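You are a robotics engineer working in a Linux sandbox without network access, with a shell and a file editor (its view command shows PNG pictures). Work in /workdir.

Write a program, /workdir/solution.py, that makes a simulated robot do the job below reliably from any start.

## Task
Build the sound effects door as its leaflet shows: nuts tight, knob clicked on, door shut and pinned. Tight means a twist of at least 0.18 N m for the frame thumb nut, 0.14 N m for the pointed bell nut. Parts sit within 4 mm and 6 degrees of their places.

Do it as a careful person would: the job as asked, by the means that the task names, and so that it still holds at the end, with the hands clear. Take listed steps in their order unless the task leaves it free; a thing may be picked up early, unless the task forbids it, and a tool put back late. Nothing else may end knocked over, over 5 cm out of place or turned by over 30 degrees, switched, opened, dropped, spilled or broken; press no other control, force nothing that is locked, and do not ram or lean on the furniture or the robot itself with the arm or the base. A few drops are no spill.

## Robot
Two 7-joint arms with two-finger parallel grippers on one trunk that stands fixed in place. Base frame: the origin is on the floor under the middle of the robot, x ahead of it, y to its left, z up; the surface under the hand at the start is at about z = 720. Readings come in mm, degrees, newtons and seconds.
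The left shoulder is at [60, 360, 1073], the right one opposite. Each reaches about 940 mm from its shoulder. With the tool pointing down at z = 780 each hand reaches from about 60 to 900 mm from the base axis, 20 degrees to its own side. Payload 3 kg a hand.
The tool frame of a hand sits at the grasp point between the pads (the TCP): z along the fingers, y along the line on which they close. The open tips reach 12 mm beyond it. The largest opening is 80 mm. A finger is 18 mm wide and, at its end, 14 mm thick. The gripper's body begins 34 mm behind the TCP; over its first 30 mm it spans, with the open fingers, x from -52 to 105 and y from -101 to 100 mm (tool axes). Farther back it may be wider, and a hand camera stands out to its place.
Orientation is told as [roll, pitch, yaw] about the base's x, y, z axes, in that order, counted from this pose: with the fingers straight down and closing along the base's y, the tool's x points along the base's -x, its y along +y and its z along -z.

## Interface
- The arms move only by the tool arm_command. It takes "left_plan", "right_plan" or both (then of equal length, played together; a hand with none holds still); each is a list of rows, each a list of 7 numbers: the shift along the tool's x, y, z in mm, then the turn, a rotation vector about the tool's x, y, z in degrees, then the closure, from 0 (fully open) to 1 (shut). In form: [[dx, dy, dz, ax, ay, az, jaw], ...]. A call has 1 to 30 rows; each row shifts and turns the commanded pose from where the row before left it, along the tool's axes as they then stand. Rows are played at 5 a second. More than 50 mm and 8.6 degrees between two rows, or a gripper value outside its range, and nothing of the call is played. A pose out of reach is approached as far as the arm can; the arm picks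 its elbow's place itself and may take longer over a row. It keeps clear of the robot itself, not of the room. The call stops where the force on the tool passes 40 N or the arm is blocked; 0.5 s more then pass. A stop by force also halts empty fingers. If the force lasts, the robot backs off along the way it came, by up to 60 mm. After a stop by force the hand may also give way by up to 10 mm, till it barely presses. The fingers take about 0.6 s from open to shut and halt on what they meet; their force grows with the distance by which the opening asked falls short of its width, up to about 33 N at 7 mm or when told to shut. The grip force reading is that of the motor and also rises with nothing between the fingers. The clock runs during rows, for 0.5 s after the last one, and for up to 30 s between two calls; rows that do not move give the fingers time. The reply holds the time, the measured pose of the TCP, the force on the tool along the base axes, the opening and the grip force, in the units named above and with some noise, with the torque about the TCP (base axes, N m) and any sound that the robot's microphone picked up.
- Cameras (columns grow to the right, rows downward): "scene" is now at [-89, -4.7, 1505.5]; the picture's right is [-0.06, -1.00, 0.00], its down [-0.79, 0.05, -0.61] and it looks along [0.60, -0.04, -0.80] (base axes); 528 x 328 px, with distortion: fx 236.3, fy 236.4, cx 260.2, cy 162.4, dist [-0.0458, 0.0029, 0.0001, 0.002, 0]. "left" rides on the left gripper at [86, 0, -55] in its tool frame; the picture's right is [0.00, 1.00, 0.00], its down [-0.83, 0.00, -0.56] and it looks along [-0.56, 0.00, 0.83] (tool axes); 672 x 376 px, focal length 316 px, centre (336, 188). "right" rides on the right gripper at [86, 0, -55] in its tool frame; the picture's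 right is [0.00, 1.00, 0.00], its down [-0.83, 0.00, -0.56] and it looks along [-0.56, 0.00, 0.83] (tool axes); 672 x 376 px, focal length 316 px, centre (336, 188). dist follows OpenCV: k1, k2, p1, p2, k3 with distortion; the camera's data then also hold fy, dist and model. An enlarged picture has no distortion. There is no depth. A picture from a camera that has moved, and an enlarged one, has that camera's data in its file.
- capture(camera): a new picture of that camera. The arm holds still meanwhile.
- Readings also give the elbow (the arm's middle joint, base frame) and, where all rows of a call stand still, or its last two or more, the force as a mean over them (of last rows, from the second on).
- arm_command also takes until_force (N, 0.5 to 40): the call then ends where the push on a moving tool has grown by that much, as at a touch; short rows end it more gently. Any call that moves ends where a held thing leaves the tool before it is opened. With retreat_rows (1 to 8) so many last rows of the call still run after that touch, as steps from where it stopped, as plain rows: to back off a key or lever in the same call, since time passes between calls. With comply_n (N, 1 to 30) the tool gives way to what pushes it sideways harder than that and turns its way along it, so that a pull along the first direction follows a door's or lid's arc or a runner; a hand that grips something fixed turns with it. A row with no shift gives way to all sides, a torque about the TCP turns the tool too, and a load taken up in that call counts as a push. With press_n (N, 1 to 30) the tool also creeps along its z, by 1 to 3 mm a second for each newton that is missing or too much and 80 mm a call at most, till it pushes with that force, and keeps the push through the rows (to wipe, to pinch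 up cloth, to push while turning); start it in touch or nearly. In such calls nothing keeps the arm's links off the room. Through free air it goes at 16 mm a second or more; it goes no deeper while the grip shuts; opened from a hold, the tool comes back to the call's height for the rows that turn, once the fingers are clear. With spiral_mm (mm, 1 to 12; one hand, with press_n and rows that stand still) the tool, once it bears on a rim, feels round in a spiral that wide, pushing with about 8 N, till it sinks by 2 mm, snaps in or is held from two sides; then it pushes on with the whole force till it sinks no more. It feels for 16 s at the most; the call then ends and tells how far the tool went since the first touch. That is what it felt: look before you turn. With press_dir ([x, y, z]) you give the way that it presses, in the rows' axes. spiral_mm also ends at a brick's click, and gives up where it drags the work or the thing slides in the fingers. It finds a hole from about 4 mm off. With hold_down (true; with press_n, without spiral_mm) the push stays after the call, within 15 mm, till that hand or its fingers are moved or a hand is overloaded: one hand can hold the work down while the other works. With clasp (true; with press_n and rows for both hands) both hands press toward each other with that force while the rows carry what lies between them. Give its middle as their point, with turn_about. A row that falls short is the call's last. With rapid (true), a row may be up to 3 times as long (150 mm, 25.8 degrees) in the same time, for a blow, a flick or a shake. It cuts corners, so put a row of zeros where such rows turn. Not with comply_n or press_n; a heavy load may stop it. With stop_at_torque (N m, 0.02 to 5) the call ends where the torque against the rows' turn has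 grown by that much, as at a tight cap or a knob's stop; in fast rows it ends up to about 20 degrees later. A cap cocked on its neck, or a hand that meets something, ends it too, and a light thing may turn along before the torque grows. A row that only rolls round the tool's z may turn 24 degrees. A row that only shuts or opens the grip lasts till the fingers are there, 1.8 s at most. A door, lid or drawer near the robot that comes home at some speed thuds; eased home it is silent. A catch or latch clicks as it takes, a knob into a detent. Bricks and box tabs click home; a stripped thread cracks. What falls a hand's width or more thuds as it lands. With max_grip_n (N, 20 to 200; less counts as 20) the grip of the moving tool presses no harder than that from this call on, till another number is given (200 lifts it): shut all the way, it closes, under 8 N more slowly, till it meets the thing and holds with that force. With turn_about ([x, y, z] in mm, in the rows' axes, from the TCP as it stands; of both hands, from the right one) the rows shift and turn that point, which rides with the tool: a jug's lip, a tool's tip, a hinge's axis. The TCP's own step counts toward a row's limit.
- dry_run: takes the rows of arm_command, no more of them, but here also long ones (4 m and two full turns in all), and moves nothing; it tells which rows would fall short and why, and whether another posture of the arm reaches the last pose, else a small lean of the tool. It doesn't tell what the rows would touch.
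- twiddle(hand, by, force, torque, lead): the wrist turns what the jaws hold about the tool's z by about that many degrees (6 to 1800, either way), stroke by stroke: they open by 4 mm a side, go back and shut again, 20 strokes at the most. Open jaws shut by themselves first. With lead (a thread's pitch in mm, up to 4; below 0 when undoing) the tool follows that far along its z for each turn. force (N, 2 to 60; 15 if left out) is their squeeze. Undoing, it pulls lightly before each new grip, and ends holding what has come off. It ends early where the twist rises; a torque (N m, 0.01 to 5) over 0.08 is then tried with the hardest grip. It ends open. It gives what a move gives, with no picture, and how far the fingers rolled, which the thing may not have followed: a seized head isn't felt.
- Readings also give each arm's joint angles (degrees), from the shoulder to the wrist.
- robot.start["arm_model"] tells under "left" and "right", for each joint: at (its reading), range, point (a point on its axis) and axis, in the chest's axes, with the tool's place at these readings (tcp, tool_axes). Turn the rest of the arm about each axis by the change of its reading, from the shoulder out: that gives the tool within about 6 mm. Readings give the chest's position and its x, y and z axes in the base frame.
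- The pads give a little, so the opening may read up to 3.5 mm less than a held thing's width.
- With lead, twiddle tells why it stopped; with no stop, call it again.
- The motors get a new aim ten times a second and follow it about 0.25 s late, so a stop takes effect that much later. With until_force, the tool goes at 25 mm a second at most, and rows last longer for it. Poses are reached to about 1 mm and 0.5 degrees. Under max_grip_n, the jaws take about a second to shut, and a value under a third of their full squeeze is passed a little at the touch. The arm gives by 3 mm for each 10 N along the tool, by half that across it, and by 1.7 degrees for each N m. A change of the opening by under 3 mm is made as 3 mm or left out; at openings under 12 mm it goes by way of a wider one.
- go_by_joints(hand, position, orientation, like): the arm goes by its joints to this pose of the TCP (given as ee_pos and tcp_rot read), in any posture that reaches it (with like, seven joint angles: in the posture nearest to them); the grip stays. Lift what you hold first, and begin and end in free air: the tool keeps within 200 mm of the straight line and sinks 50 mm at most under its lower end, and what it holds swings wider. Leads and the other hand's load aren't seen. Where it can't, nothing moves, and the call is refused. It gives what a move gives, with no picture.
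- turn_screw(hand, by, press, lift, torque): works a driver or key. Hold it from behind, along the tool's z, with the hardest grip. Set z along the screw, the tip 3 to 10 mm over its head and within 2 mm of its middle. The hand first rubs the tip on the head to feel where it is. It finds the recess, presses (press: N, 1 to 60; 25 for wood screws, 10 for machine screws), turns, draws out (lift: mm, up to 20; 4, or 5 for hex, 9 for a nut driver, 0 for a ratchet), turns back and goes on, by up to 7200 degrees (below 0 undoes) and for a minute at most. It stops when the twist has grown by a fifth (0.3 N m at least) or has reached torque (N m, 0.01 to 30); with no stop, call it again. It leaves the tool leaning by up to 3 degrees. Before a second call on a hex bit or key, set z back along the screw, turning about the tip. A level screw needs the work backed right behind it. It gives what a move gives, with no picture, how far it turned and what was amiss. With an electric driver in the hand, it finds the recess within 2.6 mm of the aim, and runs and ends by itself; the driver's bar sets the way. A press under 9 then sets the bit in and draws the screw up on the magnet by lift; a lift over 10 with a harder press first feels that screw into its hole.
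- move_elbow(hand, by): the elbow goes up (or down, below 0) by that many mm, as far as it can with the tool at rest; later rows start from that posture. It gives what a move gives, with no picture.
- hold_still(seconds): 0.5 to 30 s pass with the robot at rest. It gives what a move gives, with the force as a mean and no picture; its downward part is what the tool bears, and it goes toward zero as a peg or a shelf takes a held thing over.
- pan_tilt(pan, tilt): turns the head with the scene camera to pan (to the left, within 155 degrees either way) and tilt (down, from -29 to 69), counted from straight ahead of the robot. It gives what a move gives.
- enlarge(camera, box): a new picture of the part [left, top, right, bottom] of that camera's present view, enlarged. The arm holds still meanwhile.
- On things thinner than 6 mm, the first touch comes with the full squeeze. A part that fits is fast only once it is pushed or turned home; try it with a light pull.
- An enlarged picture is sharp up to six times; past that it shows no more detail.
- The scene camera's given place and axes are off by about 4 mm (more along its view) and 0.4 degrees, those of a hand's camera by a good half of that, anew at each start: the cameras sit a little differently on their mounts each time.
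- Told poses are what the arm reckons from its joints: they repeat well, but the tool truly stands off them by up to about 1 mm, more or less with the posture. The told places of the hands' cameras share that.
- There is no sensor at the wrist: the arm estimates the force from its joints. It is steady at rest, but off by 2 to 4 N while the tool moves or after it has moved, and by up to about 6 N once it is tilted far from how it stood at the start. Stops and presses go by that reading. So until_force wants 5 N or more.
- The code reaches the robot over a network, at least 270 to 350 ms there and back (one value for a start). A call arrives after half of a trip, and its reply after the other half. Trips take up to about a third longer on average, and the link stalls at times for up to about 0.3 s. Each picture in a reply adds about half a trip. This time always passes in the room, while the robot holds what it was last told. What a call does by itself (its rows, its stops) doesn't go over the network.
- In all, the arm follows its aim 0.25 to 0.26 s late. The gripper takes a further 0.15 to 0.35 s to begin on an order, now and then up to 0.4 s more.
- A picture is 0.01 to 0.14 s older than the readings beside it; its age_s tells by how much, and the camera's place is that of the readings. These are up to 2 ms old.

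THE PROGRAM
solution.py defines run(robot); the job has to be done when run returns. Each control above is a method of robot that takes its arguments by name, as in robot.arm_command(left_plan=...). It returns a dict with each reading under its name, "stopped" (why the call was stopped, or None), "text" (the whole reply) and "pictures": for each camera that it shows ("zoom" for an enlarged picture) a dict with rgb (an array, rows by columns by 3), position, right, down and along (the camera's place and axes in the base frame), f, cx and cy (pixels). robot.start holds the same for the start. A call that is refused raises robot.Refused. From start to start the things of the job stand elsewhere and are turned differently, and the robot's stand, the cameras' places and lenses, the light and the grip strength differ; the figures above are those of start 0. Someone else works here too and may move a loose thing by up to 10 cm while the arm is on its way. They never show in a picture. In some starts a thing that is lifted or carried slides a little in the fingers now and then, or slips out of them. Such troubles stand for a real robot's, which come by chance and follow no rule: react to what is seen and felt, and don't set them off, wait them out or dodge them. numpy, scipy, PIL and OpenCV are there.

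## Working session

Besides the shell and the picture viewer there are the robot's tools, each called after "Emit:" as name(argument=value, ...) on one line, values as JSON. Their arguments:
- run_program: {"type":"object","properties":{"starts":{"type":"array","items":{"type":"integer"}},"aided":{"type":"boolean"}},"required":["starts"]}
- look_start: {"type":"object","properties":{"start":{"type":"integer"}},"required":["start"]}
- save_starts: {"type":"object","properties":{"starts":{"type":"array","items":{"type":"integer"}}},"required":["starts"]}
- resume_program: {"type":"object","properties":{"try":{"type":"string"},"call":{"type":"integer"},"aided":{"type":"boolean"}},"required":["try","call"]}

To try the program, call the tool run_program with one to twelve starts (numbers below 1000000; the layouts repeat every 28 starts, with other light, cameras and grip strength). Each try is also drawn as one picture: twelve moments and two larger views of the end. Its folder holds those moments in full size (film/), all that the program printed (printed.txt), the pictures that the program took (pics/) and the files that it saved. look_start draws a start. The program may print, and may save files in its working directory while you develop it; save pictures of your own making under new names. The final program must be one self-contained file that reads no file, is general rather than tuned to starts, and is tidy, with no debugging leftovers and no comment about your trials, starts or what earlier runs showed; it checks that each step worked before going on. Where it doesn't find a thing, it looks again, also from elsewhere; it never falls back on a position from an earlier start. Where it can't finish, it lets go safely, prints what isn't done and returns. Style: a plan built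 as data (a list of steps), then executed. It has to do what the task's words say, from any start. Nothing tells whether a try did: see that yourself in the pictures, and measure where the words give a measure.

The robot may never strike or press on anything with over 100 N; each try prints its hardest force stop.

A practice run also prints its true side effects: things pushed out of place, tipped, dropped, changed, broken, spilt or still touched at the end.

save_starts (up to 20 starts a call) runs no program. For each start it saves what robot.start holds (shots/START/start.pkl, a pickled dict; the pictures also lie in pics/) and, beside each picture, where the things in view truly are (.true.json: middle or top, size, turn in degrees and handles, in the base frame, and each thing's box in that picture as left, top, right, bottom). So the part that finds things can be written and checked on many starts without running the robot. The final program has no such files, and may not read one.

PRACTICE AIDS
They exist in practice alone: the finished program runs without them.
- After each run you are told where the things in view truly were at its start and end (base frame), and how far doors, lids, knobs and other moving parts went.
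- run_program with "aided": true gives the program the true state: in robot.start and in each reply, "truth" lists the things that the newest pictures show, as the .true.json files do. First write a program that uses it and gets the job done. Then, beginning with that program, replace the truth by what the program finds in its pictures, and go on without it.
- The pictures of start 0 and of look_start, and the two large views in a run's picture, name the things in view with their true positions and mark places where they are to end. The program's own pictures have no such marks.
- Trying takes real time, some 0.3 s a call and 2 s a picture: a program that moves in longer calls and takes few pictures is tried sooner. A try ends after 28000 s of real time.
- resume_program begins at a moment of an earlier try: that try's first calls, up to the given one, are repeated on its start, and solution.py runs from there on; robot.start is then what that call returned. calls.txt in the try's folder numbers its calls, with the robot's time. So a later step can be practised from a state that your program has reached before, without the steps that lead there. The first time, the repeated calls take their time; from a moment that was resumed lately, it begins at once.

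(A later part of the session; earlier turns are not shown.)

```bash
cd /workdir && cat src/00_head.py src/10_geometry.py src/20_shapes.py src/30_parts.py
```

```text
"""Builds the sound effects door as its leaflet shows.

Lengths are in mm and angles in degrees; poses are 4x4 matrices in the base frame.
Seen from the front of the finished door, a part's x points right, y back and z up.
"""
import contextlib
import functools
import itertools
from dataclasses import dataclass

import cv2
import numpy as np
from scipy.spatial import cKDTree
from scipy.spatial.transform import Rotation


# ---------------------------------------------------------------- geometry

X, Y, Z = np.eye(3)
TABLE_Z = 720.0
TOOL_DOWN = np.diag([-1.0, 1.0, -1.0, 1.0])


def unit(v):
    v = np.asarray(v, float)
    return v / np.maximum(np.linalg.norm(v, axis=-1, keepdims=True), 1e-12)


def dot(a, b):
    return np.einsum("...i,...i->...", a, b)


def frame(rotation=np.eye(3), position=(0, 0, 0)):
    pose = np.eye(4)
    pose[:3, :3], pose[:3, 3] = rotation, position
    return pose


def shift(*xyz):
    return frame(position=xyz[0] if len(xyz) == 1 else xyz)


def turn(axis, degrees):
    return frame(Rotation.from_rotvec(unit(axis) * degrees, degrees=True).as_matrix())


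def inv(pose):
    return frame(pose[:3, :3].T, -pose[:3, :3].T @ pose[:3, 3])


def apply(pose, points):
    return np.asarray(points, float) @ pose[:3, :3].T + pose[:3, 3]


def twist(pose):
    """A pose as its shift and its rotation vector."""
    return np.r_[pose[:3, 3], Rotation.from_matrix(pose[:3, :3]).as_rotvec(degrees=True)]


def from_twist(six):
    return frame(Rotation.from_rotvec(six[3:], degrees=True).as_matrix(), six[:3])


def gap(a, b):
    """The distance and the angle between two poses."""
    step = twist(inv(a) @ b)
    return np.linalg.norm(step[:3]), np.linalg.norm(step[3:])


def angle_between(a, b):
    return np.degrees(np.arccos(np.clip(dot(unit(a), unit(b)), -1, 1)))


def align(a, b):
    """The smallest turn that takes direction a to direction b."""
    axis = np.cross(a, b)
    if np.linalg.norm(axis) < 1e-9:
        axis = np.cross(a, X if abs(unit(a)[0]) < 0.9 else Y)
    return turn(axis, angle_between(a, b))


def heading(degrees):
    return np.array([np.cos(np.radians(degrees)), np.sin(np.radians(degrees)), 0.0])


def azimuth(v):
    return np.degrees(np.arctan2(v[1], v[0]))


# ---------------------------------------------------------------- shapes


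class Shape:
    """A rigid thing made of boxes, turned bodies and flat outlines.

    An edge sample holds its point, its tangent, the normals of the two faces that
    meet there, the radius by which it is rounded and whether it shows as a crease.
    A solid holds its pose, its half size and whether it is round about its z.
    """

    PITCH = 0.8

    def __init__(self):
        self.edges = np.zeros((0, 14))
        self.cones = []
        self.solids = []

    def _add(self, points, tangents, normal1, normal2, rounding, crease):
        columns = [points, tangents, normal1, normal2, [rounding, crease]]
        rows = [np.broadcast_to(c, (len(points), np.shape(c)[-1])) for c in columns]
        self.edges = np.vstack([self.edges, np.hstack(rows)])

    def line(self, a, b, normal1, normal2, rounding=0.0, crease=1.0):
        length = np.linalg.norm(b - a)
        if length > 2.0:
            along = np.arange(0.8, length - 0.7, self.PITCH)[:, None]
            self._add(a + along * unit(b - a), unit(b - a), normal1, normal2, rounding, crease)
        return self

    def box(self, low, high, rounding=0.0, at=np.eye(4), edges=True):
        low, high = np.array(low, float), np.array(high, float)
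        pose, half = at @ shift((low + high) / 2), (high - low) / 2
        self.solids.append((pose, half, False))
        axes, inner = pose[:3, :3].T, half - rounding
        for i, s, t in itertools.product(range(3 if edges else 0), (-1, 1), (-1, 1)):
            j, k = (i + 1) % 3, (i + 2) % 3
            middle = pose[:3, 3] + s * inner[j] * axes[j] + t * inner[k] * axes[k]
            self.line(middle - inner[i] * axes[i], middle + inner[i] * axes[i],
                      s * axes[j], t * axes[k], rounding, 0.4 if rounding else 1.0)
        return self

    def outline(self, low, high):
        """A flat rectangle that faces up or to the front."""
        low, high = np.array(low, float), np.array(high, float)
        normal = Z if low[2] == high[2] else -Y
        across = (high - low) * X
        corners = [low, low + across, high, high - across]
        for a, b in zip(corners, corners[1:] + corners[:1]):
            self.line(a, b, normal, normal)
        return self

    def ring(self, radius, height, normal1=(0, 1), normal2=(0, 1), at=np.eye(4), crease=1.0):
        """A circle round the z of at; the normals are given as (outward, upward)."""
        angles = np.linspace(0, 2 * np.pi, int(2 * np.pi * radius / self.PITCH) + 6, endpoint=False)
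        out = np.c_[np.cos(angles), np.sin(angles), 0 * angles] @ at[:3, :3].T
        axis = at[:3, 2]
        self._add(at[:3, 3] + radius * out + height * axis, np.cross(axis, out),
                  normal1[0] * out + normal1[1] * axis, normal2[0] * out + normal2[1] * axis, 0.0, crease)
        return self

    def lathe(self, profile, at=np.eye(4)):
        """A turned body; its profile of (radius, height) runs from the bottom up."""
        profile = np.array(profile, float)
        steps = np.diff(profile, axis=0)
        normals = [(0, -1), *unit(np.c_[steps[:, 1], -steps[:, 0]]), (0, 1)]
        for (radius, height), below, above in zip(profile, normals, normals[1:]):
            self.ring(radius, height, below, above, at, float(angle_between(below, above) > 55))
        for a, b, normal in zip(profile, profile[1:], normals[1:]):
            if b[1] - a[1] > 0.4:
                self.cones.append((at, a, b, normal))
                radius = (a[0] + b[0]) / 2
                half = np.array([radius, radius, (b[1] - a[1]) / 2])
                self.solids.append((at @ shift(0, 0, (a[1] + b[1]) / 2), half, True))
        return self

    def contour(self, eye):
        """Points, tangents, outward directions and weights of the edges that face the eye."""
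        point, tangent, normal1, normal2 = (self.edges[:, i:i + 3] for i in (0, 3, 6, 9))
        sight = unit(eye - point)
        facing1, facing2 = dot(normal1, sight), dot(normal2, sight)
        crease = (facing1 > 0) & (facing2 > 0)
        across = unit(np.cross(tangent, sight))
        across *= np.where(dot(across, normal1 + normal2) < 0, -1, 1)[:, None]
        point = point + self.edges[:, 12:13] * np.where(crease[:, None], unit(normal1 + normal2), across)
        weight = np.where(crease, self.edges[:, 13], 1.0) * (np.maximum(facing1, facing2) > 0.05)
        weight = weight * (np.abs(dot(tangent, sight)) < 0.97)
        found = [np.c_[point, tangent, weight][weight > 0]]
        for at, a, b, normal in self.cones:
            local = apply(inv(at), eye)
            cosine = (normal @ a - normal[1] * local[2]) / max(normal[0] * np.hypot(*local[:2]), 1e-9)
            length = np.linalg.norm(b - a)
            if abs(cosine) < 0.97 and length > 1.5:
                along = np.arange(0.5, length - 0.4, self.PITCH)[:, None] / length
                for side in (-1, 1):
                    out = heading(azimuth(local) + side * np.degrees(np.arccos(cosine)))
                    ends = apply(at, [a[0] * out + a[1] * Z, b[0] * out + b[1] * Z])
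                    run = ends[1] - ends[0]
                    found.append(np.c_[ends[0] + along * run, along * 0 + unit(run), along * 0 + 1])
        found = np.vstack(found)
        return found[:, :3], found[:, 3:6], found[:, 6]

    def placed(self, pose):
        return [(pose @ at, half, is_round) for at, half, is_round in self.solids]


def skin(solids, spacing=5.0):
    """Points all over the surfaces of some solids."""
    found = [np.zeros((0, 3))]
    for pose, half, is_round in solids:
        ticks = [np.linspace(-h, h, int(2 * h / spacing) + 2) for h in half]
        grid = np.stack(np.meshgrid(*ticks), axis=-1).reshape(-1, 3)
        grid = grid[np.any(np.abs(grid) >= half - 1e-6, axis=1)]
        if is_round:
            grid[:, :2] = unit(grid[:, :2]) * np.abs(grid[:, :2]).max(axis=1, keepdims=True)
        found.append(apply(pose, grid))
    return np.vstack(found)


def distance_to(local, half, is_round):
    """The distance of points, given in a solid's own axes, from that solid (below 0 inside)."""
    over = np.abs(local) - half
    if is_round:
        over = np.stack([np.hypot(local[..., 0], local[..., 1]) - half[0], over[..., 2]], axis=-1)
    return np.linalg.norm(np.maximum(over, 0), axis=-1) + np.minimum(over.max(axis=-1), 0)


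def hidden(points, eye, solids, grown=-0.35):
    """Which points a solid hides from the eye."""
    blocked = np.zeros(len(points), bool)
    rays = points - eye
    lengths = np.linalg.norm(rays, axis=1)
    for pose, half, is_round in solids:
        half = np.maximum(half + grown, 0.05)
        to_solid = pose[:3, 3] - eye
        near = np.flatnonzero(to_solid @ to_solid - (rays @ to_solid / lengths) ** 2 < half @ half)
        if not len(near):
            continue
        origin, ray = apply(inv(pose), eye), rays[near] @ pose[:3, :3] + 1e-9
        first, second = (-half - origin) / ray, (half - origin) / ray
        enter, leave = np.minimum(first, second), np.maximum(first, second)
        if is_round:
            a, b = dot(ray[:, :2], ray[:, :2]), ray[:, :2] @ origin[:2]
            square = b * b - a * (origin[:2] @ origin[:2] - half[0] ** 2)
            root = np.sqrt(np.maximum(square, 0))
            enter[:, :2], leave[:, :2] = ((-b - root) / a)[:, None], ((-b + root) / a)[:, None]
        enter, leave = enter.max(axis=1), leave.min(axis=1)
        blocked[near] |= (enter < leave) & (leave > 0) & (enter < 1)
    return blocked


# ---------------------------------------------------------------- the kit

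SOCKET_X, SOCKET_Y = 70.0, 10.2
PLINTH_HEIGHT, POST_HEIGHT, TENON_LENGTH, STUD_TOP = 40.0, 165.2, 32.0, 195.2
PINTLE = np.array([6.0, -22.5, 23.8])
KNUCKLE = np.array([-63.3, -14.55, 20.15])
HINGE_SPACING = 94.35
LATCH_EYE = np.array([-4.0, -27.9, 96.15])
HASP_EYE = np.array([66.35, -19.95, 101.5])
SPINDLE = shift(30.8, -7.85, 58.15) @ turn(X, 90)
DOOR_HEIGHT, LINTEL_HEIGHT, PILLAR_TOP, BELL_STUD_TOP = 157.0, 17.8, 39.3, 53.0
PIN_SHANK, PIN_LENGTH = 26.1, 42.0
LEAFLET_PAGE = shift(0, -94.2, 0) @ turn(X, -28.8)


def plinth_shape():
    shape = Shape().box((-115, -62.5, -38), (115, 62.5, 0), 1.0).outline((-45.2, -52.1, 0.5), (45.2, -21.9, 0.5))
    for x in (-SOCKET_X, SOCKET_X):
        shape.outline((x - 10, SOCKET_Y - 10, 0), (x + 10, SOCKET_Y + 10, 0))
    return shape


def post_shape():
    shape = Shape().box((-14, -14, 0), (14, 14, POST_HEIGHT), 1.0)
    shape.box((-9.9, -9.9, -TENON_LENGTH), (9.9, 9.9, 1), 1.0)
    return shape.lathe([(2.9, POST_HEIGHT), (2.9, STUD_TOP - 1.5), (1.7, STUD_TOP)])


def hinge_post_shape():
    shape = post_shape()
    for low, tip in ((0, 20.2), (HINGE_SPACING, 15.2)):
        at = shift(PINTLE + low * Z)
        shape.box((-13, 7.15, -17), (6.9, 8.5, -0.9), at=at).box((-5.8, -4.9, -6.75), (5.8, 8.5, 0), 0.5, at)
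        shape.lathe([(2.5, 0), (2.5, tip - 2), (1.3, tip)], at)
    return shape


def latch_post_shape():
    shape = post_shape().box((-23.1, -0.8, 3.8), (-13, 7, 161.4), 0.7).box((-13, -15, 74.3), (6.8, -14, 96.1))
    at = shift(LATCH_EYE)
    return shape.lathe([(7.75, -8.1), (7.75, 0)], at).ring(4.7, 0, at=at)


def door_shape():
    shape = Shape().box((-52.6, -6, 0), (52.6, 6, DOOR_HEIGHT), 0.7)
    for low in (0, HINGE_SPACING):
        at = shift(KNUCKLE + low * Z)
        shape.lathe([(6.2, 0), (6.2, 11)], at).ring(3.4, 11, at=at).box((13.3, 6.55, 0.8), (44.1, 9, 11.6), at=at)
    at = shift(HASP_EYE)
    shape.lathe([(7.8, -7), (7.8, 0)], at).ring(4.6, 0, at=at).box((26.7, -8, 92), (52, -5, 103.5))
    return shape.lathe([(11, -2.8), (11, 0)], SPINDLE).lathe([(2.75, 0), (2.75, 8.3), (1.75, 9.3)], SPINDLE)


def lintel_shape():
    shape = Shape().box((-98, -14, 0), (98, 14, LINTEL_HEIGHT))
    for x in (-SOCKET_X, SOCKET_X):
        shape.ring(3.8, LINTEL_HEIGHT, at=shift(x, 0, 0))
    shape.lathe([(6.8, LINTEL_HEIGHT), (6.8, PILLAR_TOP - 1), (5.8, PILLAR_TOP)])
    return shape.lathe([(3, PILLAR_TOP), (3, BELL_STUD_TOP - 1.5), (2, BELL_STUD_TOP)]).ring(2, BELL_STUD_TOP)


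def rest_shape():
    shape = Shape().box((-40, -30, 0), (40, 30, 7.2), 0.7)
    return shape.box((-40, -16.6, 7), (40, -6.85, 23.6), 0.7).box((-40, 6.85, 7), (40, 16.6, 23.6), 0.7)


def leaflet_shape():
    shape = Shape().box((-210, 0, 0), (210, 2, 300), at=LEAFLET_PAGE)
    return shape.box((-200, 0, 0), (200, 2, 262), at=shift(0, 94, 0) @ turn(X, 10), edges=False)


SHAPES = {
    "plinth": plinth_shape(),
    "hinge post": hinge_post_shape(),
    "latch post": latch_post_shape(),
    "door": door_shape(),
    "lintel": lintel_shape(),
    "thumb nut": Shape().lathe([(7.7, 0), (7.7, 4.2)]).lathe([(12.9, 4.2), (12.9, 15)]).ring(3.05, 15),
    "bell nut": Shape().lathe([(10.75, 0), (10.75, 14.3), (6.9, 20.3), (2.5, 22.9), (0.5, 23)]),
    "dome": Shape().lathe([(25, 0), (25, 9.2), (21.1, 14.8), (11.9, 18.4)]).ring(11.9, 18.4).ring(3.1, 18.4),
    "knob": Shape().lathe([(7.9, 0), (7.9, 12)]).lathe([(10, 12), (13.45, 13.7), (13.45, 22.5), (12.9, 23.8),
                                                        (8.2, 26.5)]),
    "pin": Shape().lathe([(1.4, 0), (2.8, 4), (2.8, PIN_SHANK)]).lathe([(6.7, PIN_SHANK), (6.7, 40.5),
                                                                        (5.4, PIN_LENGTH)]),
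    "door rest": rest_shape(),
    "pin block": Shape().box((-18, -18, 0), (18, 18, 30), 1.0).outline((-3.3, -3.3, 30), (3.3, 3.3, 30)),
    "leaflet": leaflet_shape(),
}
ROUND = ("thumb nut", "bell nut", "dome", "knob", "pin")


def resting(kind, up, raised=0.0):
    """A part's pose over the spot of the table on which it rests with this direction up."""
    turned = align(up, Z)
    points = apply(turned, skin(SHAPES[kind].solids, 2.0))
    low, high = points.min(axis=0), points.max(axis=0)
    return shift(-(low[0] + high[0]) / 2, -(low[1] + high[1]) / 2, raised - low[2]) @ turned


def on_table(x, y, yaw):
    return shift(x, y, TABLE_Z) @ turn(Z, yaw)


LAID_OUT = {kind: np.eye(4) for kind in SHAPES} | {
    "plinth": shift(0, 0, PLINTH_HEIGHT), "door": shift(0, 0, 8), "pin": resting("pin", Y),
    "hinge post": resting("hinge post", -Y), "latch post": resting("latch post", -Y)}


class Thing:
    """A part of the kit, or something that stands beside it."""

    def __init__(self, name, kind):
        self.name, self.kind, self.shape = name, kind, SHAPES[kind]
        self.skin = skin(self.shape.solids, 10.0 if kind == "leaflet" else 4.0)
        spins = 12 if kind in ROUND else 2 if kind == "lintel" else 1
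        self.symmetries = np.array([turn(Z, 360 * i / spins) for i in range(spins)])
        self.pose, self.rest = None, LAID_OUT[kind]
        self.fitted_by = None

    def spot(self):
        """The spot of the table on which it rests."""
        ground = self.pose @ inv(self.rest)
        return on_table(*ground[:2, 3], azimuth(ground[:3, 0]))

    def spin(self, symmetry):
        """Counts its axes anew; it stays as it is."""
        self.pose, self.rest = self.pose @ symmetry, self.rest @ symmetry

    def solids(self):
        return self.shape.placed(self.pose)

    def points(self):
        return apply(self.pose, self.skin)
```

```bash
cd /workdir && cat src/40_picture.py src/45_fit.py
```

```text
# ---------------------------------------------------------------- pictures


def told_pose(data):
    axes = Rotation.from_matrix(np.array([data["right"], data["down"], data["along"]]).T)
    return frame(axes.as_matrix(), data["position"])


class Picture:
    """A picture without distortion.

    Its camera sits at lens on a carrier (a tool, or the head) that stood at stance;
    blockers are the solids of the robot at that moment.
    """

    def __init__(self, data, camera, stance, lens, blockers):
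        self.camera, self.stance, self.lens, self.blockers = camera, stance, lens, blockers
        self.rgb, self.eye = data["rgb"], stance @ lens
        self.f, self.centre = data["f"], np.array([data["cx"], data["cy"]]) - 0.5
        self.size = np.array(self.rgb.shape[1::-1])
        self._smooth = {}

    def project(self, points):
        return self.pixels(apply(inv(self.eye), points))

    def pixels(self, local):
        return local[..., :2] / np.maximum(local[..., 2:], 1.0) * self.f + self.centre

    def shows(self, pixels, border=0):
        return np.all((pixels >= border) & (pixels <= self.size - 1 - border), axis=-1)

    def smooth(self, sigma):
        if sigma not in self._smooth:
            lifted = np.sqrt(self.rgb.astype(np.float32) + 12) * 22
            self._smooth[sigma] = cv2.GaussianBlur(lifted, (0, 0), sigma)
        return self._smooth[sigma]

    def edges_near(self, pixels, normals, reach):
        """Offsets and strengths of the strongest colour steps along each normal."""
        step = max(0.5, reach / 16)
        image = self.smooth(0.7 if step < 1 else 1.4)
        offsets = np.arange(-reach - 2 * step, reach + 2.1 * step, step)
        tangents = normals[:, ::-1] * (1, -1)
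        profile = 0
        for slide in (-1.5, 0, 1.5):
            at = (pixels + slide * tangents)[:, None] + offsets[None, :, None] * normals[:, None]
            profile = profile + cv2.remap(image, at.astype(np.float32), None, cv2.INTER_CUBIC,
                                          borderMode=cv2.BORDER_REPLICATE) / 3
        slope = np.linalg.norm(profile[:, 2:] - profile[:, :-2], axis=2) / (2 * min(step, 1.0))
        before, middle, after = slope[:, :-2], slope[:, 1:-1], slope[:, 2:]
        strength = np.where((middle >= before) & (middle > after), middle, 0)
        between = 0.5 * (after - before) / np.maximum(2 * middle - before - after, 1e-6)
        best = np.argsort(-strength, axis=1)[:, :4]
        found = offsets[2:-2] + step * np.clip(between, -0.5, 0.5)
        return np.take_along_axis(found, best, 1), np.take_along_axis(strength, best, 1)


# ---------------------------------------------------------------- fitting shapes to pictures


class Unknown:
    """A pose to be refined, with the spread (mm, degrees, own axes) of its first guess."""

    def __init__(self, pose, spread):
        self.guess, self.pose = pose, pose
        self.stiffness = np.diag(1 / np.square(np.maximum(spread, 1e-3)))
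        self.error = np.array(spread, float)


def chain_pose(chain):
    """The product of a list of poses and unknown poses."""
    pose = np.eye(4)
    for link in chain:
        pose = pose @ getattr(link, "pose", link)
    return pose


def chain_slopes(chain, points, directions):
    """How far each unknown's twist moves the points along the directions."""
    pose = np.eye(4)
    for link in chain:
        pose = pose @ getattr(link, "pose", link)
        if isinstance(link, Unknown):
            arm, along = apply(inv(pose), points), directions @ pose[:3, :3]
            yield link, np.c_[along, np.radians(np.cross(arm, along))]


class Match:
    """The visible edges of one shape in one picture, and the colour steps found near them."""

    def __init__(self, picture, eye_chain, shape, chain, solids, reach_mm):
        self.picture, self.eye_chain, self.chain = picture, eye_chain, chain
        eye, pose = chain_pose(eye_chain), chain_pose(chain)
        points, tangents, weights = shape.contour(apply(inv(pose), eye[:3, 3]))
        local = apply(inv(eye) @ pose, points)
        keep = np.flatnonzero((local[:, 2] > 20) & picture.shows(picture.pixels(local), 5))
        self.mm = np.median(local[keep, 2]) / picture.f if len(keep) else 1.0
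        stride = max(1, int(3 * self.mm / Shape.PITCH), len(keep) // 700)
        keep = keep[::stride]
        keep = keep[~hidden(apply(pose, points[keep]), eye[:3, 3], solids)]
        self.points, self.weights = points[keep], weights[keep]
        if len(keep):
            self.origins = picture.pixels(local[keep])
            ahead = picture.pixels(apply(inv(eye) @ pose, self.points + 0.1 * tangents[keep]))
            self.normals = unit(ahead - self.origins)[:, ::-1] * (1, -1)
            self.reach = float(np.clip(reach_mm / self.mm, 2.5, 48))
            self.offsets, strengths = picture.edges_near(self.origins, self.normals, self.reach)
            self.trust = strengths ** 2 / (strengths ** 2 + 25) * (strengths > 2.5)
            self.trust *= np.sqrt(strengths / np.maximum(strengths[:, :1], 1e-6))

    def misses(self):
        """How far (pixels) each found step lies from where its edge is now expected."""
        local = apply(inv(chain_pose(self.eye_chain)) @ chain_pose(self.chain), self.points)
        moved = dot(self.picture.pixels(local) - self.origins, self.normals)
        return self.offsets - moved[:, None], local

    def equations(self, narrowing):
        misses, local = self.misses()
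        width = max(self.reach * narrowing, 0.8, 0.12 / self.mm)
        fits = self.trust / (1 + (misses / width) ** 2) ** 2
        pick = np.argmax(fits, axis=1)[:, None]
        miss, weight = np.take_along_axis(misses, pick, 1)[:, 0], np.take_along_axis(fits, pick, 1)[:, 0]
        eye, pose = chain_pose(self.eye_chain), chain_pose(self.chain)
        per_mm = np.c_[self.normals, -dot(self.normals, local[:, :2]) / local[:, 2]] * self.picture.f / local[:, 2:]
        points, directions = apply(pose, self.points), per_mm @ eye[:3, :3].T
        slopes = [*chain_slopes(self.chain, points, directions),
                  *chain_slopes(self.eye_chain, points, -directions)]
        noise = 0.4 + 0.15 / self.mm
        return slopes, miss, weight * self.weights * min(1.0, 150 / len(miss)) / noise ** 2

    def agreement(self):
        """The weight of the edges that were found where expected, and of all edges."""
        close = np.abs(self.misses()[0]) < max(1.0, 0.35 / self.mm)
        return self.weights @ np.any(close & (self.trust > 0.3), axis=1), self.weights.sum()


def fit(views, items, blockers=(), reaches=(5, 2.5, 1.2, 0.8)):
    """Refines all unknown poses so that the shapes' edges lie on the pictures' edges.

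    views holds (picture, chain of its camera, solids that hide things in it alone, own items),
    items holds (shape, chain). Returns for each item the share of its edges that were found.
    """
    chains = [v[1] for v in views] + [c for v in views for _, c in v[3]] + [c for _, c in items]
    unknowns = list({id(u): u for chain in chains for u in chain if isinstance(u, Unknown)}.values())
    column = {id(u): slice(6 * i, 6 * i + 6) for i, u in enumerate(unknowns)}
    for reach in reaches:
        solids = list(blockers) + [s for shape, chain in items for s in shape.placed(chain_pose(chain))]
        matches = [(i, Match(picture, eye_chain, shape, chain, solids + extra, reach))
                   for picture, eye_chain, extra, own in views
                   for i, (shape, chain) in enumerate(list(items) + list(own))]
        matches = [(i, match) for i, match in matches if len(match.points)]
        for narrowing in (0.8, 0.5, 0.35, 0.25, 0.2, 0.2):
            normal, pull = np.zeros((6 * len(unknowns),) * 2), np.zeros(6 * len(unknowns))
            for u in unknowns:
                normal[column[id(u)], column[id(u)]] = u.stiffness
                pull[column[id(u)]] = -u.stiffness @ twist(inv(u.guess) @ u.pose)
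            for _, match in matches:
                slopes, miss, weight = match.equations(narrowing)
                rows = np.zeros((len(miss), len(pull)))
                for u, slope in slopes:
                    rows[:, column[id(u)]] += slope
                normal += rows.T @ (rows * weight[:, None])
                pull += rows.T @ (miss * weight)
            step = np.linalg.solve(normal, pull)
            for u in unknowns:
                u.pose = u.pose @ from_twist(step[column[id(u)]])
    errors = np.sqrt(np.diag(np.linalg.inv(normal)))
    for u in unknowns:
        u.error = errors[column[id(u)]]
    totals = [sum((np.array(m.agreement()) for j, m in matches if j == i), np.zeros(2)) for i in range(len(items))]
    return [found / max(expected, 10.0) for found, expected in totals]
```

```bash
cd /workdir && cat src/50_kinematics.py src/55_grips.py src/60_arm.py src/70_cell.py
```

```text
# ---------------------------------------------------------------- the arms' build

LINKS = [turn(X, tilt) @ shift(out, 0, up) for out, up, tilt in (
    (0, 0, 0), (0, 0, -90), (0, 316, 90), (82.5, 0, 90), (-82.5, 384, -90), (0, 0, 90), (88, 0, 90))]
FLANGE_TO_TOOL = shift(0, 0, 207) @ turn(Z, 180)
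EASY_POSTURE = np.array([0.0, 0, 0, -110, 0, 130, 0])
LENS = shift(85.63, 0, -54.55) @ turn(Y, -34.1) @ turn(Z, 90)
PAD_MIDDLE = 3.5
MOST_STRAIN = 4.0


def slab(low, high, at=np.eye(4)):
    return Shape().box(low, high, at=at, edges=False).solids[0]


def rod(a, b, radius):
    a, b = np.array(a, float), np.array(b, float)
    return shift((a + b) / 2) @ align(Z, b - a), np.array([radius, radius, np.linalg.norm(b - a) / 2]), True


ARM_SOLIDS = [
    (2, rod((0, 0, -316), (0, 0, 0), 65)),
    (3, rod((0, 0, -80), (0, 0, 80), 70)),
    (4, rod((0, 0, -384), (0, 0, -200), 60)),
    (4, slab((-52, -10, -230), (52, 128, 52))),
    (5, rod((0, 0, -48), (0, 0, 20), 50)),
    (5, slab((0, -48, -42), (88, 50, 42))),
]
PALM_SOLIDS = [
    slab((-21, -103, -100), (21, 103, -34)),
    slab((-32, -32, -102), (32, 32, -85)),
    slab((-53, -18, -82), (-28, 18, -44)),
    slab((-14, -16, -15), (14, 16, 15), shift(94, 0, -66) @ turn(Y, -34)),
    rod((30, 0, -92), (90, 0, -66), 8),
    slab((-32, -92, -152), (32, 92, -100)),
    rod((0, 0, -292), (0, 0, -108), 46),
]
FINGER_SOLIDS = [
    slab((-8.8, 0, -5.5), (8.8, 14.5, 12)),
    slab((-9.6, 8, -16), (9.6, 21, -5.5)),
    slab((-10.5, 13, -34), (10.5, 26, -16)),
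]
FINGER_EDGES = [
    ((-8.75, 1.5, -5.65), (-8.75, 7, -5.65)), ((8.75, 1.5, -5.55), (8.75, 8, -5.55)),
    ((8.75, 9.8, -5), (8.75, 9.8, 9)), ((8.75, 14.7, -5), (8.75, 14.6, 9)), ((6.5, 2, 11.6), (6.5, 13, 11.6)),
    ((8.75, 16.05, -6), (10.5, 24.35, -21)), ((-8.75, 7.95, -6), (-10.5, 17.1, -21)),
]


def open_fingers():
    """The edges of the wide open fingers that the hand's own camera sees."""
    shape, facing = Shape(), unit(X - Z)
    for ends, side in itertools.product(FINGER_EDGES, (1, -1)):
        shape.line(*(np.add(ends, 40 * Y) * (1, side, 1)), facing, facing)
    return shape


def hand_solids(tools, openings):
    """The solids of a hand, each with its poses for many tool poses."""
    spread = np.tile(np.eye(4), (len(tools), 1, 1))
    spread[:, 1, 3] = np.divide(openings, 2)
    fingers = [tools @ side @ spread for side in (np.eye(4), turn(Z, 180))]
    return carry(tools, PALM_SOLIDS) + [solid for finger in fingers for solid in carry(finger, FINGER_SOLIDS)]


def carry(poses, solids):
    return [(poses @ at, half, is_round) for at, half, is_round in solids]


def single(solids):
    """Solids that were given with many poses, in the first of these."""
    return [(poses[0], half, is_round) for poses, half, is_round in solids]


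def every(solids):
    return [(pose, half, is_round) for poses, half, is_round in solids for pose in poses]


class Kinematics:
    """One arm's joints. Angles are counted alike for both arms, whose readings mirror each other."""

    def __init__(self, side, start):
        model = start["arm_model"][side]
        mirror = 1 if side == "right" else -1
        self.signs, self.zeros = np.array([mirror, 1, mirror, -1, mirror, -1, mirror]), 180.0 * np.eye(7)[5]
        self.shoulder = np.add(start["chest position"], model["point"][0])
        self.low, self.high = np.sort(self.from_reading(np.array(model["range"]).T), axis=0)

    def from_reading(self, angles):
        return self.signs * np.asarray(angles) + self.zeros

    def to_reading(self, joints):
        return (joints - self.zeros) * self.signs

    def frames(self, joints):
        """The poses of the seven links and of the tool, for many postures at once."""
        angles = np.radians(joints)
        spins = np.zeros(angles.shape + (4, 4)) + np.eye(4)
        spins[..., 0, 0] = spins[..., 1, 1] = np.cos(angles)
        spins[..., 1, 0], spins[..., 0, 1] = np.sin(angles), -np.sin(angles)
        poses = [shift(self.shoulder)]
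        for i, link in enumerate(LINKS):
            poses.append(poses[-1] @ link @ spins[..., i, :, :])
        return np.stack(poses[1:] + [poses[-1] @ FLANGE_TO_TOOL], axis=-3)

    def tool(self, joints):
        return self.frames(joints)[..., 7, :, :]

    def link_solids(self, joints):
        frames = self.frames(np.atleast_2d(joints))
        return [(frames[:, link] @ at, half, is_round) for link, (at, half, is_round) in ARM_SOLIDS]

    def solve(self, goals, joints, rounds=12, ease=0.0):
        """Postures near the given ones that reach the goals, and which of them do."""
        joints = np.array(joints, float)
        for done in range(rounds + 1):
            frames = self.frames(joints)
            tool, axes = frames[:, 7], frames[:, :7, :3, 2]
            spin = Rotation.from_matrix(goals[:, :3, :3] @ tool[:, :3, :3].transpose(0, 2, 1))
            miss = np.c_[(goals[:, :3, 3] - tool[:, :3, 3]) / 300, spin.as_rotvec()]
            if done == rounds:
                return joints, np.linalg.norm(miss, axis=1) < 0.003
            slopes = np.concatenate([np.cross(axes, tool[:, None, :3, 3] - frames[:, :7, :3, 3]) / 300, axes], axis=2)
            inverse = slopes @ np.linalg.inv(slopes.transpose(0, 2, 1) @ slopes + 5e-4 * np.eye(6))
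            wish = np.radians(self.relief(joints)) * ease * (done < rounds - 6)
            step = wish + (inverse @ (miss - dot(slopes.transpose(0, 2, 1), wish[:, None]))[..., None])[..., 0]
            step *= np.minimum(1, 0.4 / np.maximum(np.abs(step).max(axis=1, keepdims=True), 1e-9))
            joints = np.clip(joints + np.degrees(step), self.low + 2, self.high - 2)

    def relief(self, joints):
        """The change of each joint that would ease the posture."""
        pushed = np.maximum(self.low + 30 - joints, 0) - np.maximum(joints - self.high + 30, 0)
        return (EASY_POSTURE - joints) * np.array([0.2, 0.1, 0.6, 0, 0.25, 0, 0]) + pushed

    def strain(self, joints):
        """Near 0 for an easy posture; above 1 close to a joint's end or to full stretch."""
        room = np.minimum(joints - self.low, self.high - joints)
        room[..., 3] = np.minimum(room[..., 3], -joints[..., 3] - 27)
        cramped = (np.maximum(30 - room, 0) / 20) ** 3
        twisted = (joints - EASY_POSTURE) / np.array([200, 200, 100, 1e4, 220, 300, 500])
        return cramped.sum(axis=-1) + (twisted ** 2).sum(axis=-1)

    def postures(self, goals):
        """For each goal a few postures that reach it, with their strains (infinite for a miss)."""
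        spins = (-150, -50, 50, 150)
        seeds = np.tile(EASY_POSTURE, (len(goals), len(spins), 1))
        seeds[..., 0] = azimuth((goals[:, :3, 3] - 200 * goals[:, :3, 2] - self.shoulder).T)[:, None]
        seeds[..., 6] = np.clip(spins, self.low[6] + 10, self.high[6] - 10)
        joints, reached = self.solve(np.repeat(goals, len(spins), axis=0), seeds.reshape(-1, 7), 36, 0.5)
        strain = np.where(reached, self.strain(joints), np.inf)
        return joints.reshape(seeds.shape), strain.reshape(seeds.shape[:2])


def height_over_table(solids):
    """The height of the lowest point of solids, each given with many poses, for each of these poses."""
    heights = []
    for poses, half, is_round in solids:
        up = np.abs(poses[:, 2, :3])
        below = np.hypot(up[:, 0], up[:, 1]) * half[0] + up[:, 2] * half[2] if is_round else up @ half
        heights.append(poses[:, 2, 3] - below - TABLE_Z)
    return np.min(heights, axis=0)


class Room:
    """What an arm must keep clear of: the table and points on all things."""

    def __init__(self, points):
        self.points, self.tree = points, cKDTree(points)

    def clearance(self, solids, enough=30.0, table=True):
        """The least distance from solids, each given with many poses, for each of these poses."""
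        least = np.minimum(height_over_table(solids) if table else np.inf, np.full(len(solids[0][0]), float(enough)))
        for poses, half, is_round in solids:
            span = np.linalg.norm(half[1:] if is_round else half)
            nearest = self.tree.query(poses[:, :3, 3], distance_upper_bound=span + enough)[0]
            for i in np.flatnonzero((nearest - span < least) & (least > -5)):
                near = self.points[self.tree.query_ball_point(poses[i, :3, 3], span + max(least[i], 0) + 1e-3)]
                local = (near - poses[i, :3, 3]) @ poses[i, :3, :3]
                least[i] = distance_to(local, half, is_round).min(initial=least[i])
        return least



# ---------------------------------------------------------------- ways to hold a part


class Grip:
    """A pose of the tool in a part's frame, with the openings on the part and clear of it."""

    def __init__(self, tool, width, cost):
        self.tool, self.width, self.opening, self.cost = tool, width, width + 9, cost
        self.tilt = angle_between(tool[:3, 2], -Z)


def holds(point, closing, width, tilts, cost=0.0, untilted=-Z):
    """Pads round a point and closing along a line, with the tool tilted about that line (0 is from the top)."""
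    found = []
    for tilt, side in itertools.product(tilts, (1, -1)):
        along, across = apply(turn(closing, tilt), untilted), side * closing
        pads = frame(np.array([np.cross(across, along), across, along]).T, point)
        found.append(Grip(pads @ shift(0, 0, -PAD_MIDDLE), width, cost))
    return found


def tip_drop(tilt):
    """How far the fingertips' lowest corner lies under the middle of the pads."""
    return 8.5 * abs(np.cos(np.radians(tilt))) + 8.75 * abs(np.sin(np.radians(tilt)))


def upright_holds(width, tips, tilts=(0, 20, 35, 45)):
    """Holds on a round part that keep the fingertips so high over its foot."""
    return [grip for tilt in tilts for grip in holds((0, 0, tips + tip_drop(tilt)), Y, width, [tilt], tilt / 200)]


def post_holds(x, y, width, middle):
    return (holds((x, y, 151), X, width, range(-120, 121, 15))
            + holds((x, y, middle), X, width, (70, 90, 110), 0.1)
            + holds((0, -1, -17), X, 20, (90, 105, 120, 135), 0.4))


def pin_holds():
    found = holds((0, 0, 42), Y, 13.5, (0, 10, 20), 0.1)
    for tilt in (40, 50, 65, 90, 115, 130):
        found += holds((tip_drop(90 - tilt) - 4.8, 0, 35), Y, 13.5, [tilt])
    for tilt in (65, 90, 115):
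        found += holds((tip_drop(90 - tilt) - 4.8, 0, 14), Y, 5.6, [tilt], 0.3)
    for tilt in (0, 20, -20, 40, -40):
        found += holds((tip_drop(tilt) - 4.8, 0, PIN_LENGTH / 2), Z, PIN_LENGTH, [tilt], 0.8, -X)
    return found


HOLDS = {
    "hinge post": post_holds(0, -1, 28, 75),
    "latch post": post_holds(-4.55, 1, 37, 45),
    "door": holds((0, 0, 146), Y, 12, (0, 15, 30, -15, -30)),
    "lintel": [grip for x in (36, -36, 52, -52, 87, -87) for tilt in (0, 20, -20)
               for grip in holds((x, 0, 3 + tip_drop(tilt)), Y, 28, [tilt], abs(x) / 300 + abs(tilt) / 200)],
    "thumb nut": upright_holds(25.5, 3.5),
    "bell nut": upright_holds(21.5, 3.0),
    "dome": upright_holds(50, 2.0),
    "knob": upright_holds(27, 9.0, (0, 20, 35, 45, 55)),
    "pin": pin_holds(),
}


def hands_of(grips, spin=np.eye(4), back=0.0):
    tools = spin @ np.array([grip.tool for grip in grips]) @ shift(0, 0, -back)
    return hand_solids(tools, [grip.opening for grip in grips])


@functools.cache
def grips_for(kind):
    """All grips on a kind of part in which only the pads touch it."""
    clear = Room(skin(SHAPES[kind].solids, 2.5)).clearance(hands_of(HOLDS[kind]), table=False)
    return [grip for grip, room in zip(HOLDS[kind], clear) if room > 2.5]


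@functools.cache
def partners(kind, first):
    """The grips in which a second hand can take a part from the first, with the part's spin between them."""
    room = Room(skin([solid for back in (0, 40) for solid in single(hands_of([first], back=back))], 6.0))
    found = {}
    for spin in (turn(Z, 90), np.eye(4)) if kind in ROUND else (np.eye(4),):
        clear = np.min([room.clearance(hands_of(grips_for(kind), spin, back), 8, False) for back in (0, 40)], axis=0)
        found |= {grip: spin for grip, free in zip(grips_for(kind), clear) if free > 4}
    return found


# ---------------------------------------------------------------- moving an arm


class Trouble(Exception):
    """A step did not go as it should."""


def told_angles(tool):
    return Rotation.from_matrix((tool @ TOOL_DOWN)[:3, :3]).as_euler("xyz", degrees=True).tolist()


class Arm(Kinematics):
    """One arm with its gripper and its camera."""

    def __init__(self, cell, side):
        super().__init__(side, cell.robot.start)
        self.cell, self.side = cell, side
        self.jaw, self.lens = 0.0, LENS
        self.load, self.in_hand = None, None
        parking = shift(330, 520 if side == "left" else -520, 1100) @ TOOL_DOWN
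        postures, strains = self.postures(parking[None])
        self.parked = postures[0, np.argmin(strains[0])]

    def reading(self, name):
        return np.array(self.cell.readings[f"{self.side}_{name}"], float)

    @property
    def pose(self):
        angles = Rotation.from_euler("xyz", self.reading("tcp_rot"), degrees=True)
        return frame(angles.as_matrix(), self.reading("ee_pos")) @ TOOL_DOWN

    @property
    def joints(self):
        return self.from_reading(self.reading("joint angles"))

    @property
    def opening(self):
        return float(self.reading("grip_width"))

    @property
    def other(self):
        return next(arm for arm in self.cell.arms if arm is not self)

    def solids(self, joints, loaded=True):
        """The solids of the arm, its hand and its load, each with its poses for many postures."""
        tools = self.tool(np.atleast_2d(joints))
        load = carry(tools @ self.in_hand, self.load.shape.solids) if self.load and loaded else []
        return hand_solids(tools, self.opening) + load + self.link_solids(joints)

    def play(self, poses, **options):
        """Leads the tool through the poses, one a row, and returns the last reply."""
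        steps = [twist(inv(a) @ b) for a, b in zip([self.pose] + list(poses), poses)]
        rows = [[*map(float, step), self.jaw] for step in steps]
        for first in range(0, len(rows), 30):
            reply = self.cell.call("arm_command", **{f"{self.side}_plan": rows[first:first + 30]}, **options)
            if reply["stopped"]:
                break
        return reply

    def line(self, goal, stride=20.0, rest=0, **options):
        """Moves the tool straight to the goal, by about stride mm a row."""
        start = self.pose
        step = twist(inv(start) @ goal)
        rows = int(np.ceil(max(np.linalg.norm(step[:3]) / stride, np.linalg.norm(step[3:]) / 5, 1)))
        poses = [start @ from_twist(step * (i + 1) / rows) for i in range(rows)]
        return self.play(poses + [goal] * rest, **options)

    def expect_free(self, reply):
        if reply["stopped"]:
            raise Trouble(f"the {self.side} arm was stopped: {reply['stopped']}")

    def glide(self, goal, stride=15.0, **options):
        """Moves straight through free air."""
        self.expect_free(self.line(goal, stride, **options))

    def set_opening(self, opening, **options):
        jaw = float(np.clip(1 - opening / 80, 0, 1))
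        if jaw != self.jaw or abs(opening - self.opening) > 3:
            self.jaw = jaw
            self.play([self.pose] * 2, **options)

    def route(self, goal, room, margin):
        """Postures that lead from the present one to the goal without touching anything."""
        start, rng = self.joints, np.random.default_rng(0)
        ends = room.clearance(self.solids([start, goal]), margin)

        def free(a, b):
            way = np.linspace(a, b, int(np.abs(b - a).max() / 2) + 2)
            tools = self.tool(way)
            allowed = np.full(len(way), float(margin))
            for end, clear in zip(self.tool(np.array([start, goal])), ends):
                away = np.linalg.norm(tools[:, :3, 3] - end[:3, 3], axis=1)
                allowed = np.minimum(allowed, clear - 1 + 0.15 * away)
            return all(np.all(room.clearance(self.solids(way[part]), margin) >= allowed[part])
                       for part in (slice(1, None, 5), slice(None)))

        def raised(joints, height):
            pose = self.tool(joints)
            pose[2, 3] = max(pose[2, 3], height)
            return self.solve(pose[None], joints[None], 20)[0][0]

        ways = [[start, goal]]
        for height in (900, 980, 1060, 1140):
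            up, over = raised(start, height), raised(goal, height)
            ways += [[start, up, goal], [start, over, goal], [start, up, over, goal]]
        for spread in np.linspace(5, 45, 60):
            via = np.clip((up + over) / 2 + rng.normal(0, spread, 7), self.low + 10, self.high - 10)
            ways.append([start, up, via, over, goal] if rng.random() < 0.5 else [start, via, goal])
        for way in ways:
            if all(free(a, b) for a, b in zip(way, way[1:])):
                return np.array(way)
        raise Trouble(f"the {self.side} arm finds no clear way")

    def travel(self, goal, margin=30.0):
        """Takes the arm to a posture through free air, easing in and out."""
        if np.abs(goal - self.joints).max() < 1:
            return
        way = self.route(goal, self.cell.room(self.other.solids(self.other.joints)), margin)
        fine = np.vstack([np.linspace(a, b, 60) for a, b in zip(way, way[1:])])
        tools = self.tool(fine)
        steps = np.array([gap(a, b) for a, b in zip(tools, tools[1:])])
        cost = np.max([steps[:, 0] / 28, steps[:, 1] / 5.5, np.abs(np.diff(fine, axis=0)).max(axis=1) / 7], axis=0)
        along = np.r_[0, np.cumsum(cost)]
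        share = np.linspace(0, 1, int(along[-1] * 1.05) + 3)[1:]
        marks = along[-1] * (share - 0.4 * np.sin(2 * np.pi * share) / (2 * np.pi))
        postures = np.array([np.interp(marks, along, joint) for joint in fine.T]).T
        self.expect_free(self.play(list(self.tool(postures))))
        if np.abs(goal - self.joints).max() > 25:
            self.take_posture(goal)

    def take_posture(self, goal):
        pose = self.tool(goal)
        self.expect_free(self.cell.call("go_by_joints", hand=self.side, position=pose[:3, 3].tolist(),
                                        orientation=told_angles(pose), like=self.to_reading(goal).tolist()))

    def park(self):
        if gap(self.pose, self.tool(self.parked))[0] > 20:
            self.travel(self.parked)

    def capture(self):
        data = self.cell.call("capture", camera=self.side)["pictures"][self.side]
        self.cell.readings[f"{self.side}_tcp_rot"] = told_angles(told_pose(data) @ inv(LENS))
        return Picture(data, self.side, self.pose, self.lens, self.cell.robot_solids())

    def rate(self, room, paths, openings):
        """Postures for short straight paths of tool poses, and their costs (infinite if one won't do)."""
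        count, length = paths.shape[:2]
        postures, costs = np.zeros((count, length, 7)), np.full(count, np.inf)
        hands = hand_solids(paths.reshape(-1, 4, 4), np.repeat(np.broadcast_to(openings, count), length))
        left = np.flatnonzero(height_over_table(hands).reshape(count, length).min(axis=1) > 1.2)
        if len(left):
            joints, strains = self.postures(paths[left, 0])
            postures[left, 0], costs[left] = joints[range(len(left)), strains.argmin(axis=1)], strains.min(axis=1)
        for k in range(1, length):
            left = np.flatnonzero(costs < MOST_STRAIN)
            if len(left):
                postures[left, k], reached = self.solve(paths[left, k], postures[left, k - 1], 18, 0.2)
                costs[left] = np.where(reached, np.maximum(costs[left], self.strain(postures[left, k])), np.inf)
        costs[costs >= MOST_STRAIN] = np.inf
        for k in range(length):
            left = np.flatnonzero(np.isfinite(costs))
            if len(left):
                hand = room.clearance([(poses[left * length + k], *rest) for poses, *rest in hands], 12, False)
                links = room.clearance(self.link_solids(postures[left, k]), 60)
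                costs[left] += np.where(hand > 1.5, ((12 - hand) / 12) ** 3, np.inf)
                costs[left] += np.where(links > 20, ((60 - links) / 40) ** 2 / 2, np.inf)
        return postures, costs


# ---------------------------------------------------------------- the robot and its table

PADS = shift(0, 0, PAD_MIDDLE)
SLIDE_IN_HAND = (3, 0.4, 3, 1, 4, 1)
LOOSE_ON_TABLE = (6, 6, 0.7, 0.1, 0.1, 5)
STANCE_ERROR = (1.2, 1.2, 1.2, 0.12, 0.12, 0.12)


class Cell:
    """The robot, the things on its table and what is known of where they are."""

    def __init__(self, robot):
        self.robot, self.readings = robot, dict(robot.start)
        self.arms = [Arm(self, side) for side in ("left", "right")]
        self.things = {kind: Thing(kind, kind) for kind in SHAPES if kind != "thumb nut"}
        self.things.update({name: Thing(name, "thumb nut") for name in ("first nut", "second nut")})

    def __getitem__(self, name):
        return self.things[name]

    def call(self, control, **arguments):
        reply = getattr(self.robot, control)(**arguments)
        self.readings.update(reply)
        for arm in self.arms:
            if arm.load:
                arm.load.pose = arm.pose @ arm.in_hand
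        return reply

    def known(self):
        return [thing for thing in self.things.values() if thing.pose is not None]

    def built(self):
        return [self["plinth"]] + [thing for thing in self.things.values() if thing.fitted_by]

    def holder(self, thing):
        return next((arm for arm in self.arms if arm.load is thing), None)

    def room(self, solids=(), without=()):
        """The things that no hand holds, and further solids that are given with many poses."""
        points = [thing.points() for thing in self.known() if not self.holder(thing) and thing not in without]
        return Room(np.vstack(points + [skin(every(solids), 16.0), [[0, 0, 0]]]))

    def robot_solids(self):
        return [solid for arm in self.arms for solid in single(arm.solids(arm.joints, loaded=False))]

    def enlarge(self, picture, point, across):
        """An enlarged picture that is about so many mm high round a point, if the point is in view."""
        local = apply(inv(picture.eye), point)
        if local[2] < 20 or not picture.shows(picture.pixels(local)):
            return []
        half = picture.size / 2 / np.clip(picture.size[1] * local[2] / (picture.f * across), 1.5, 6)
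        middle = np.clip(picture.pixels(local) + 0.5, half, picture.size - half)
        reply = self.call("enlarge", camera=picture.camera, box=np.r_[middle - half, middle + half].tolist())
        return [Picture(reply["pictures"]["zoom"], picture.camera, picture.stance, picture.lens, picture.blockers)]

    def chain(self, thing, chains, camera):
        """The links of a thing's pose, with the freedoms that it has where it is."""
        if thing not in chains:
            arm, step = self.holder(thing), thing.fitted_by
            if arm:
                slide = np.add(SLIDE_IN_HAND, 0 if camera == arm.side else STANCE_ERROR)
                chains[thing] = [arm.pose, Unknown(PADS, slide), inv(PADS) @ arm.in_hand]
            elif step:
                pivot = Unknown(inv(self[step.host].pose) @ thing.pose @ shift(step.pivot), step.play)
                chains[thing] = self.chain(self[step.host], chains, camera) + [pivot, inv(shift(step.pivot))]
            else:
                chains[thing] = [Unknown(thing.spot(), LOOSE_ON_TABLE), thing.rest]
        return chains[thing]

    def measure(self, pictures, things, reaches=(5, 2.5, 1.2, 0.8), needed=None):
        """Fits things to pictures, in the terms of the first picture's stance.

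        Returns the things that agree too little with the pictures; if there are any, nothing changes.
        """
        camera, chains, errors = pictures[0].camera, {}, {id(pictures[0].stance): np.eye(4)}
        views = [(picture, [picture.stance, errors.setdefault(id(picture.stance), Unknown(np.eye(4), STANCE_ERROR)),
                            picture.lens], picture.blockers, []) for picture in pictures]
        items = [(thing.shape, self.chain(thing, chains, camera)) for thing in things]
        others = [solid for thing in self.known() if thing not in things for solid in thing.solids()]
        shares = fit(views, items, others, reaches)
        unseen = [thing for thing, share in zip(things, shares) if share < 0.5 and thing in (needed or things)]
        if not unseen:
            moved = list(things) + (self.built() if self["plinth"] in chains else [])
            for thing, chain in [(thing, self.chain(thing, chains, camera)) for thing in moved]:
                thing.pose = chain_pose(chain)
                if self.holder(thing):
                    self.holder(thing).in_hand = chain_pose(chain[1:])
        return unseen
```

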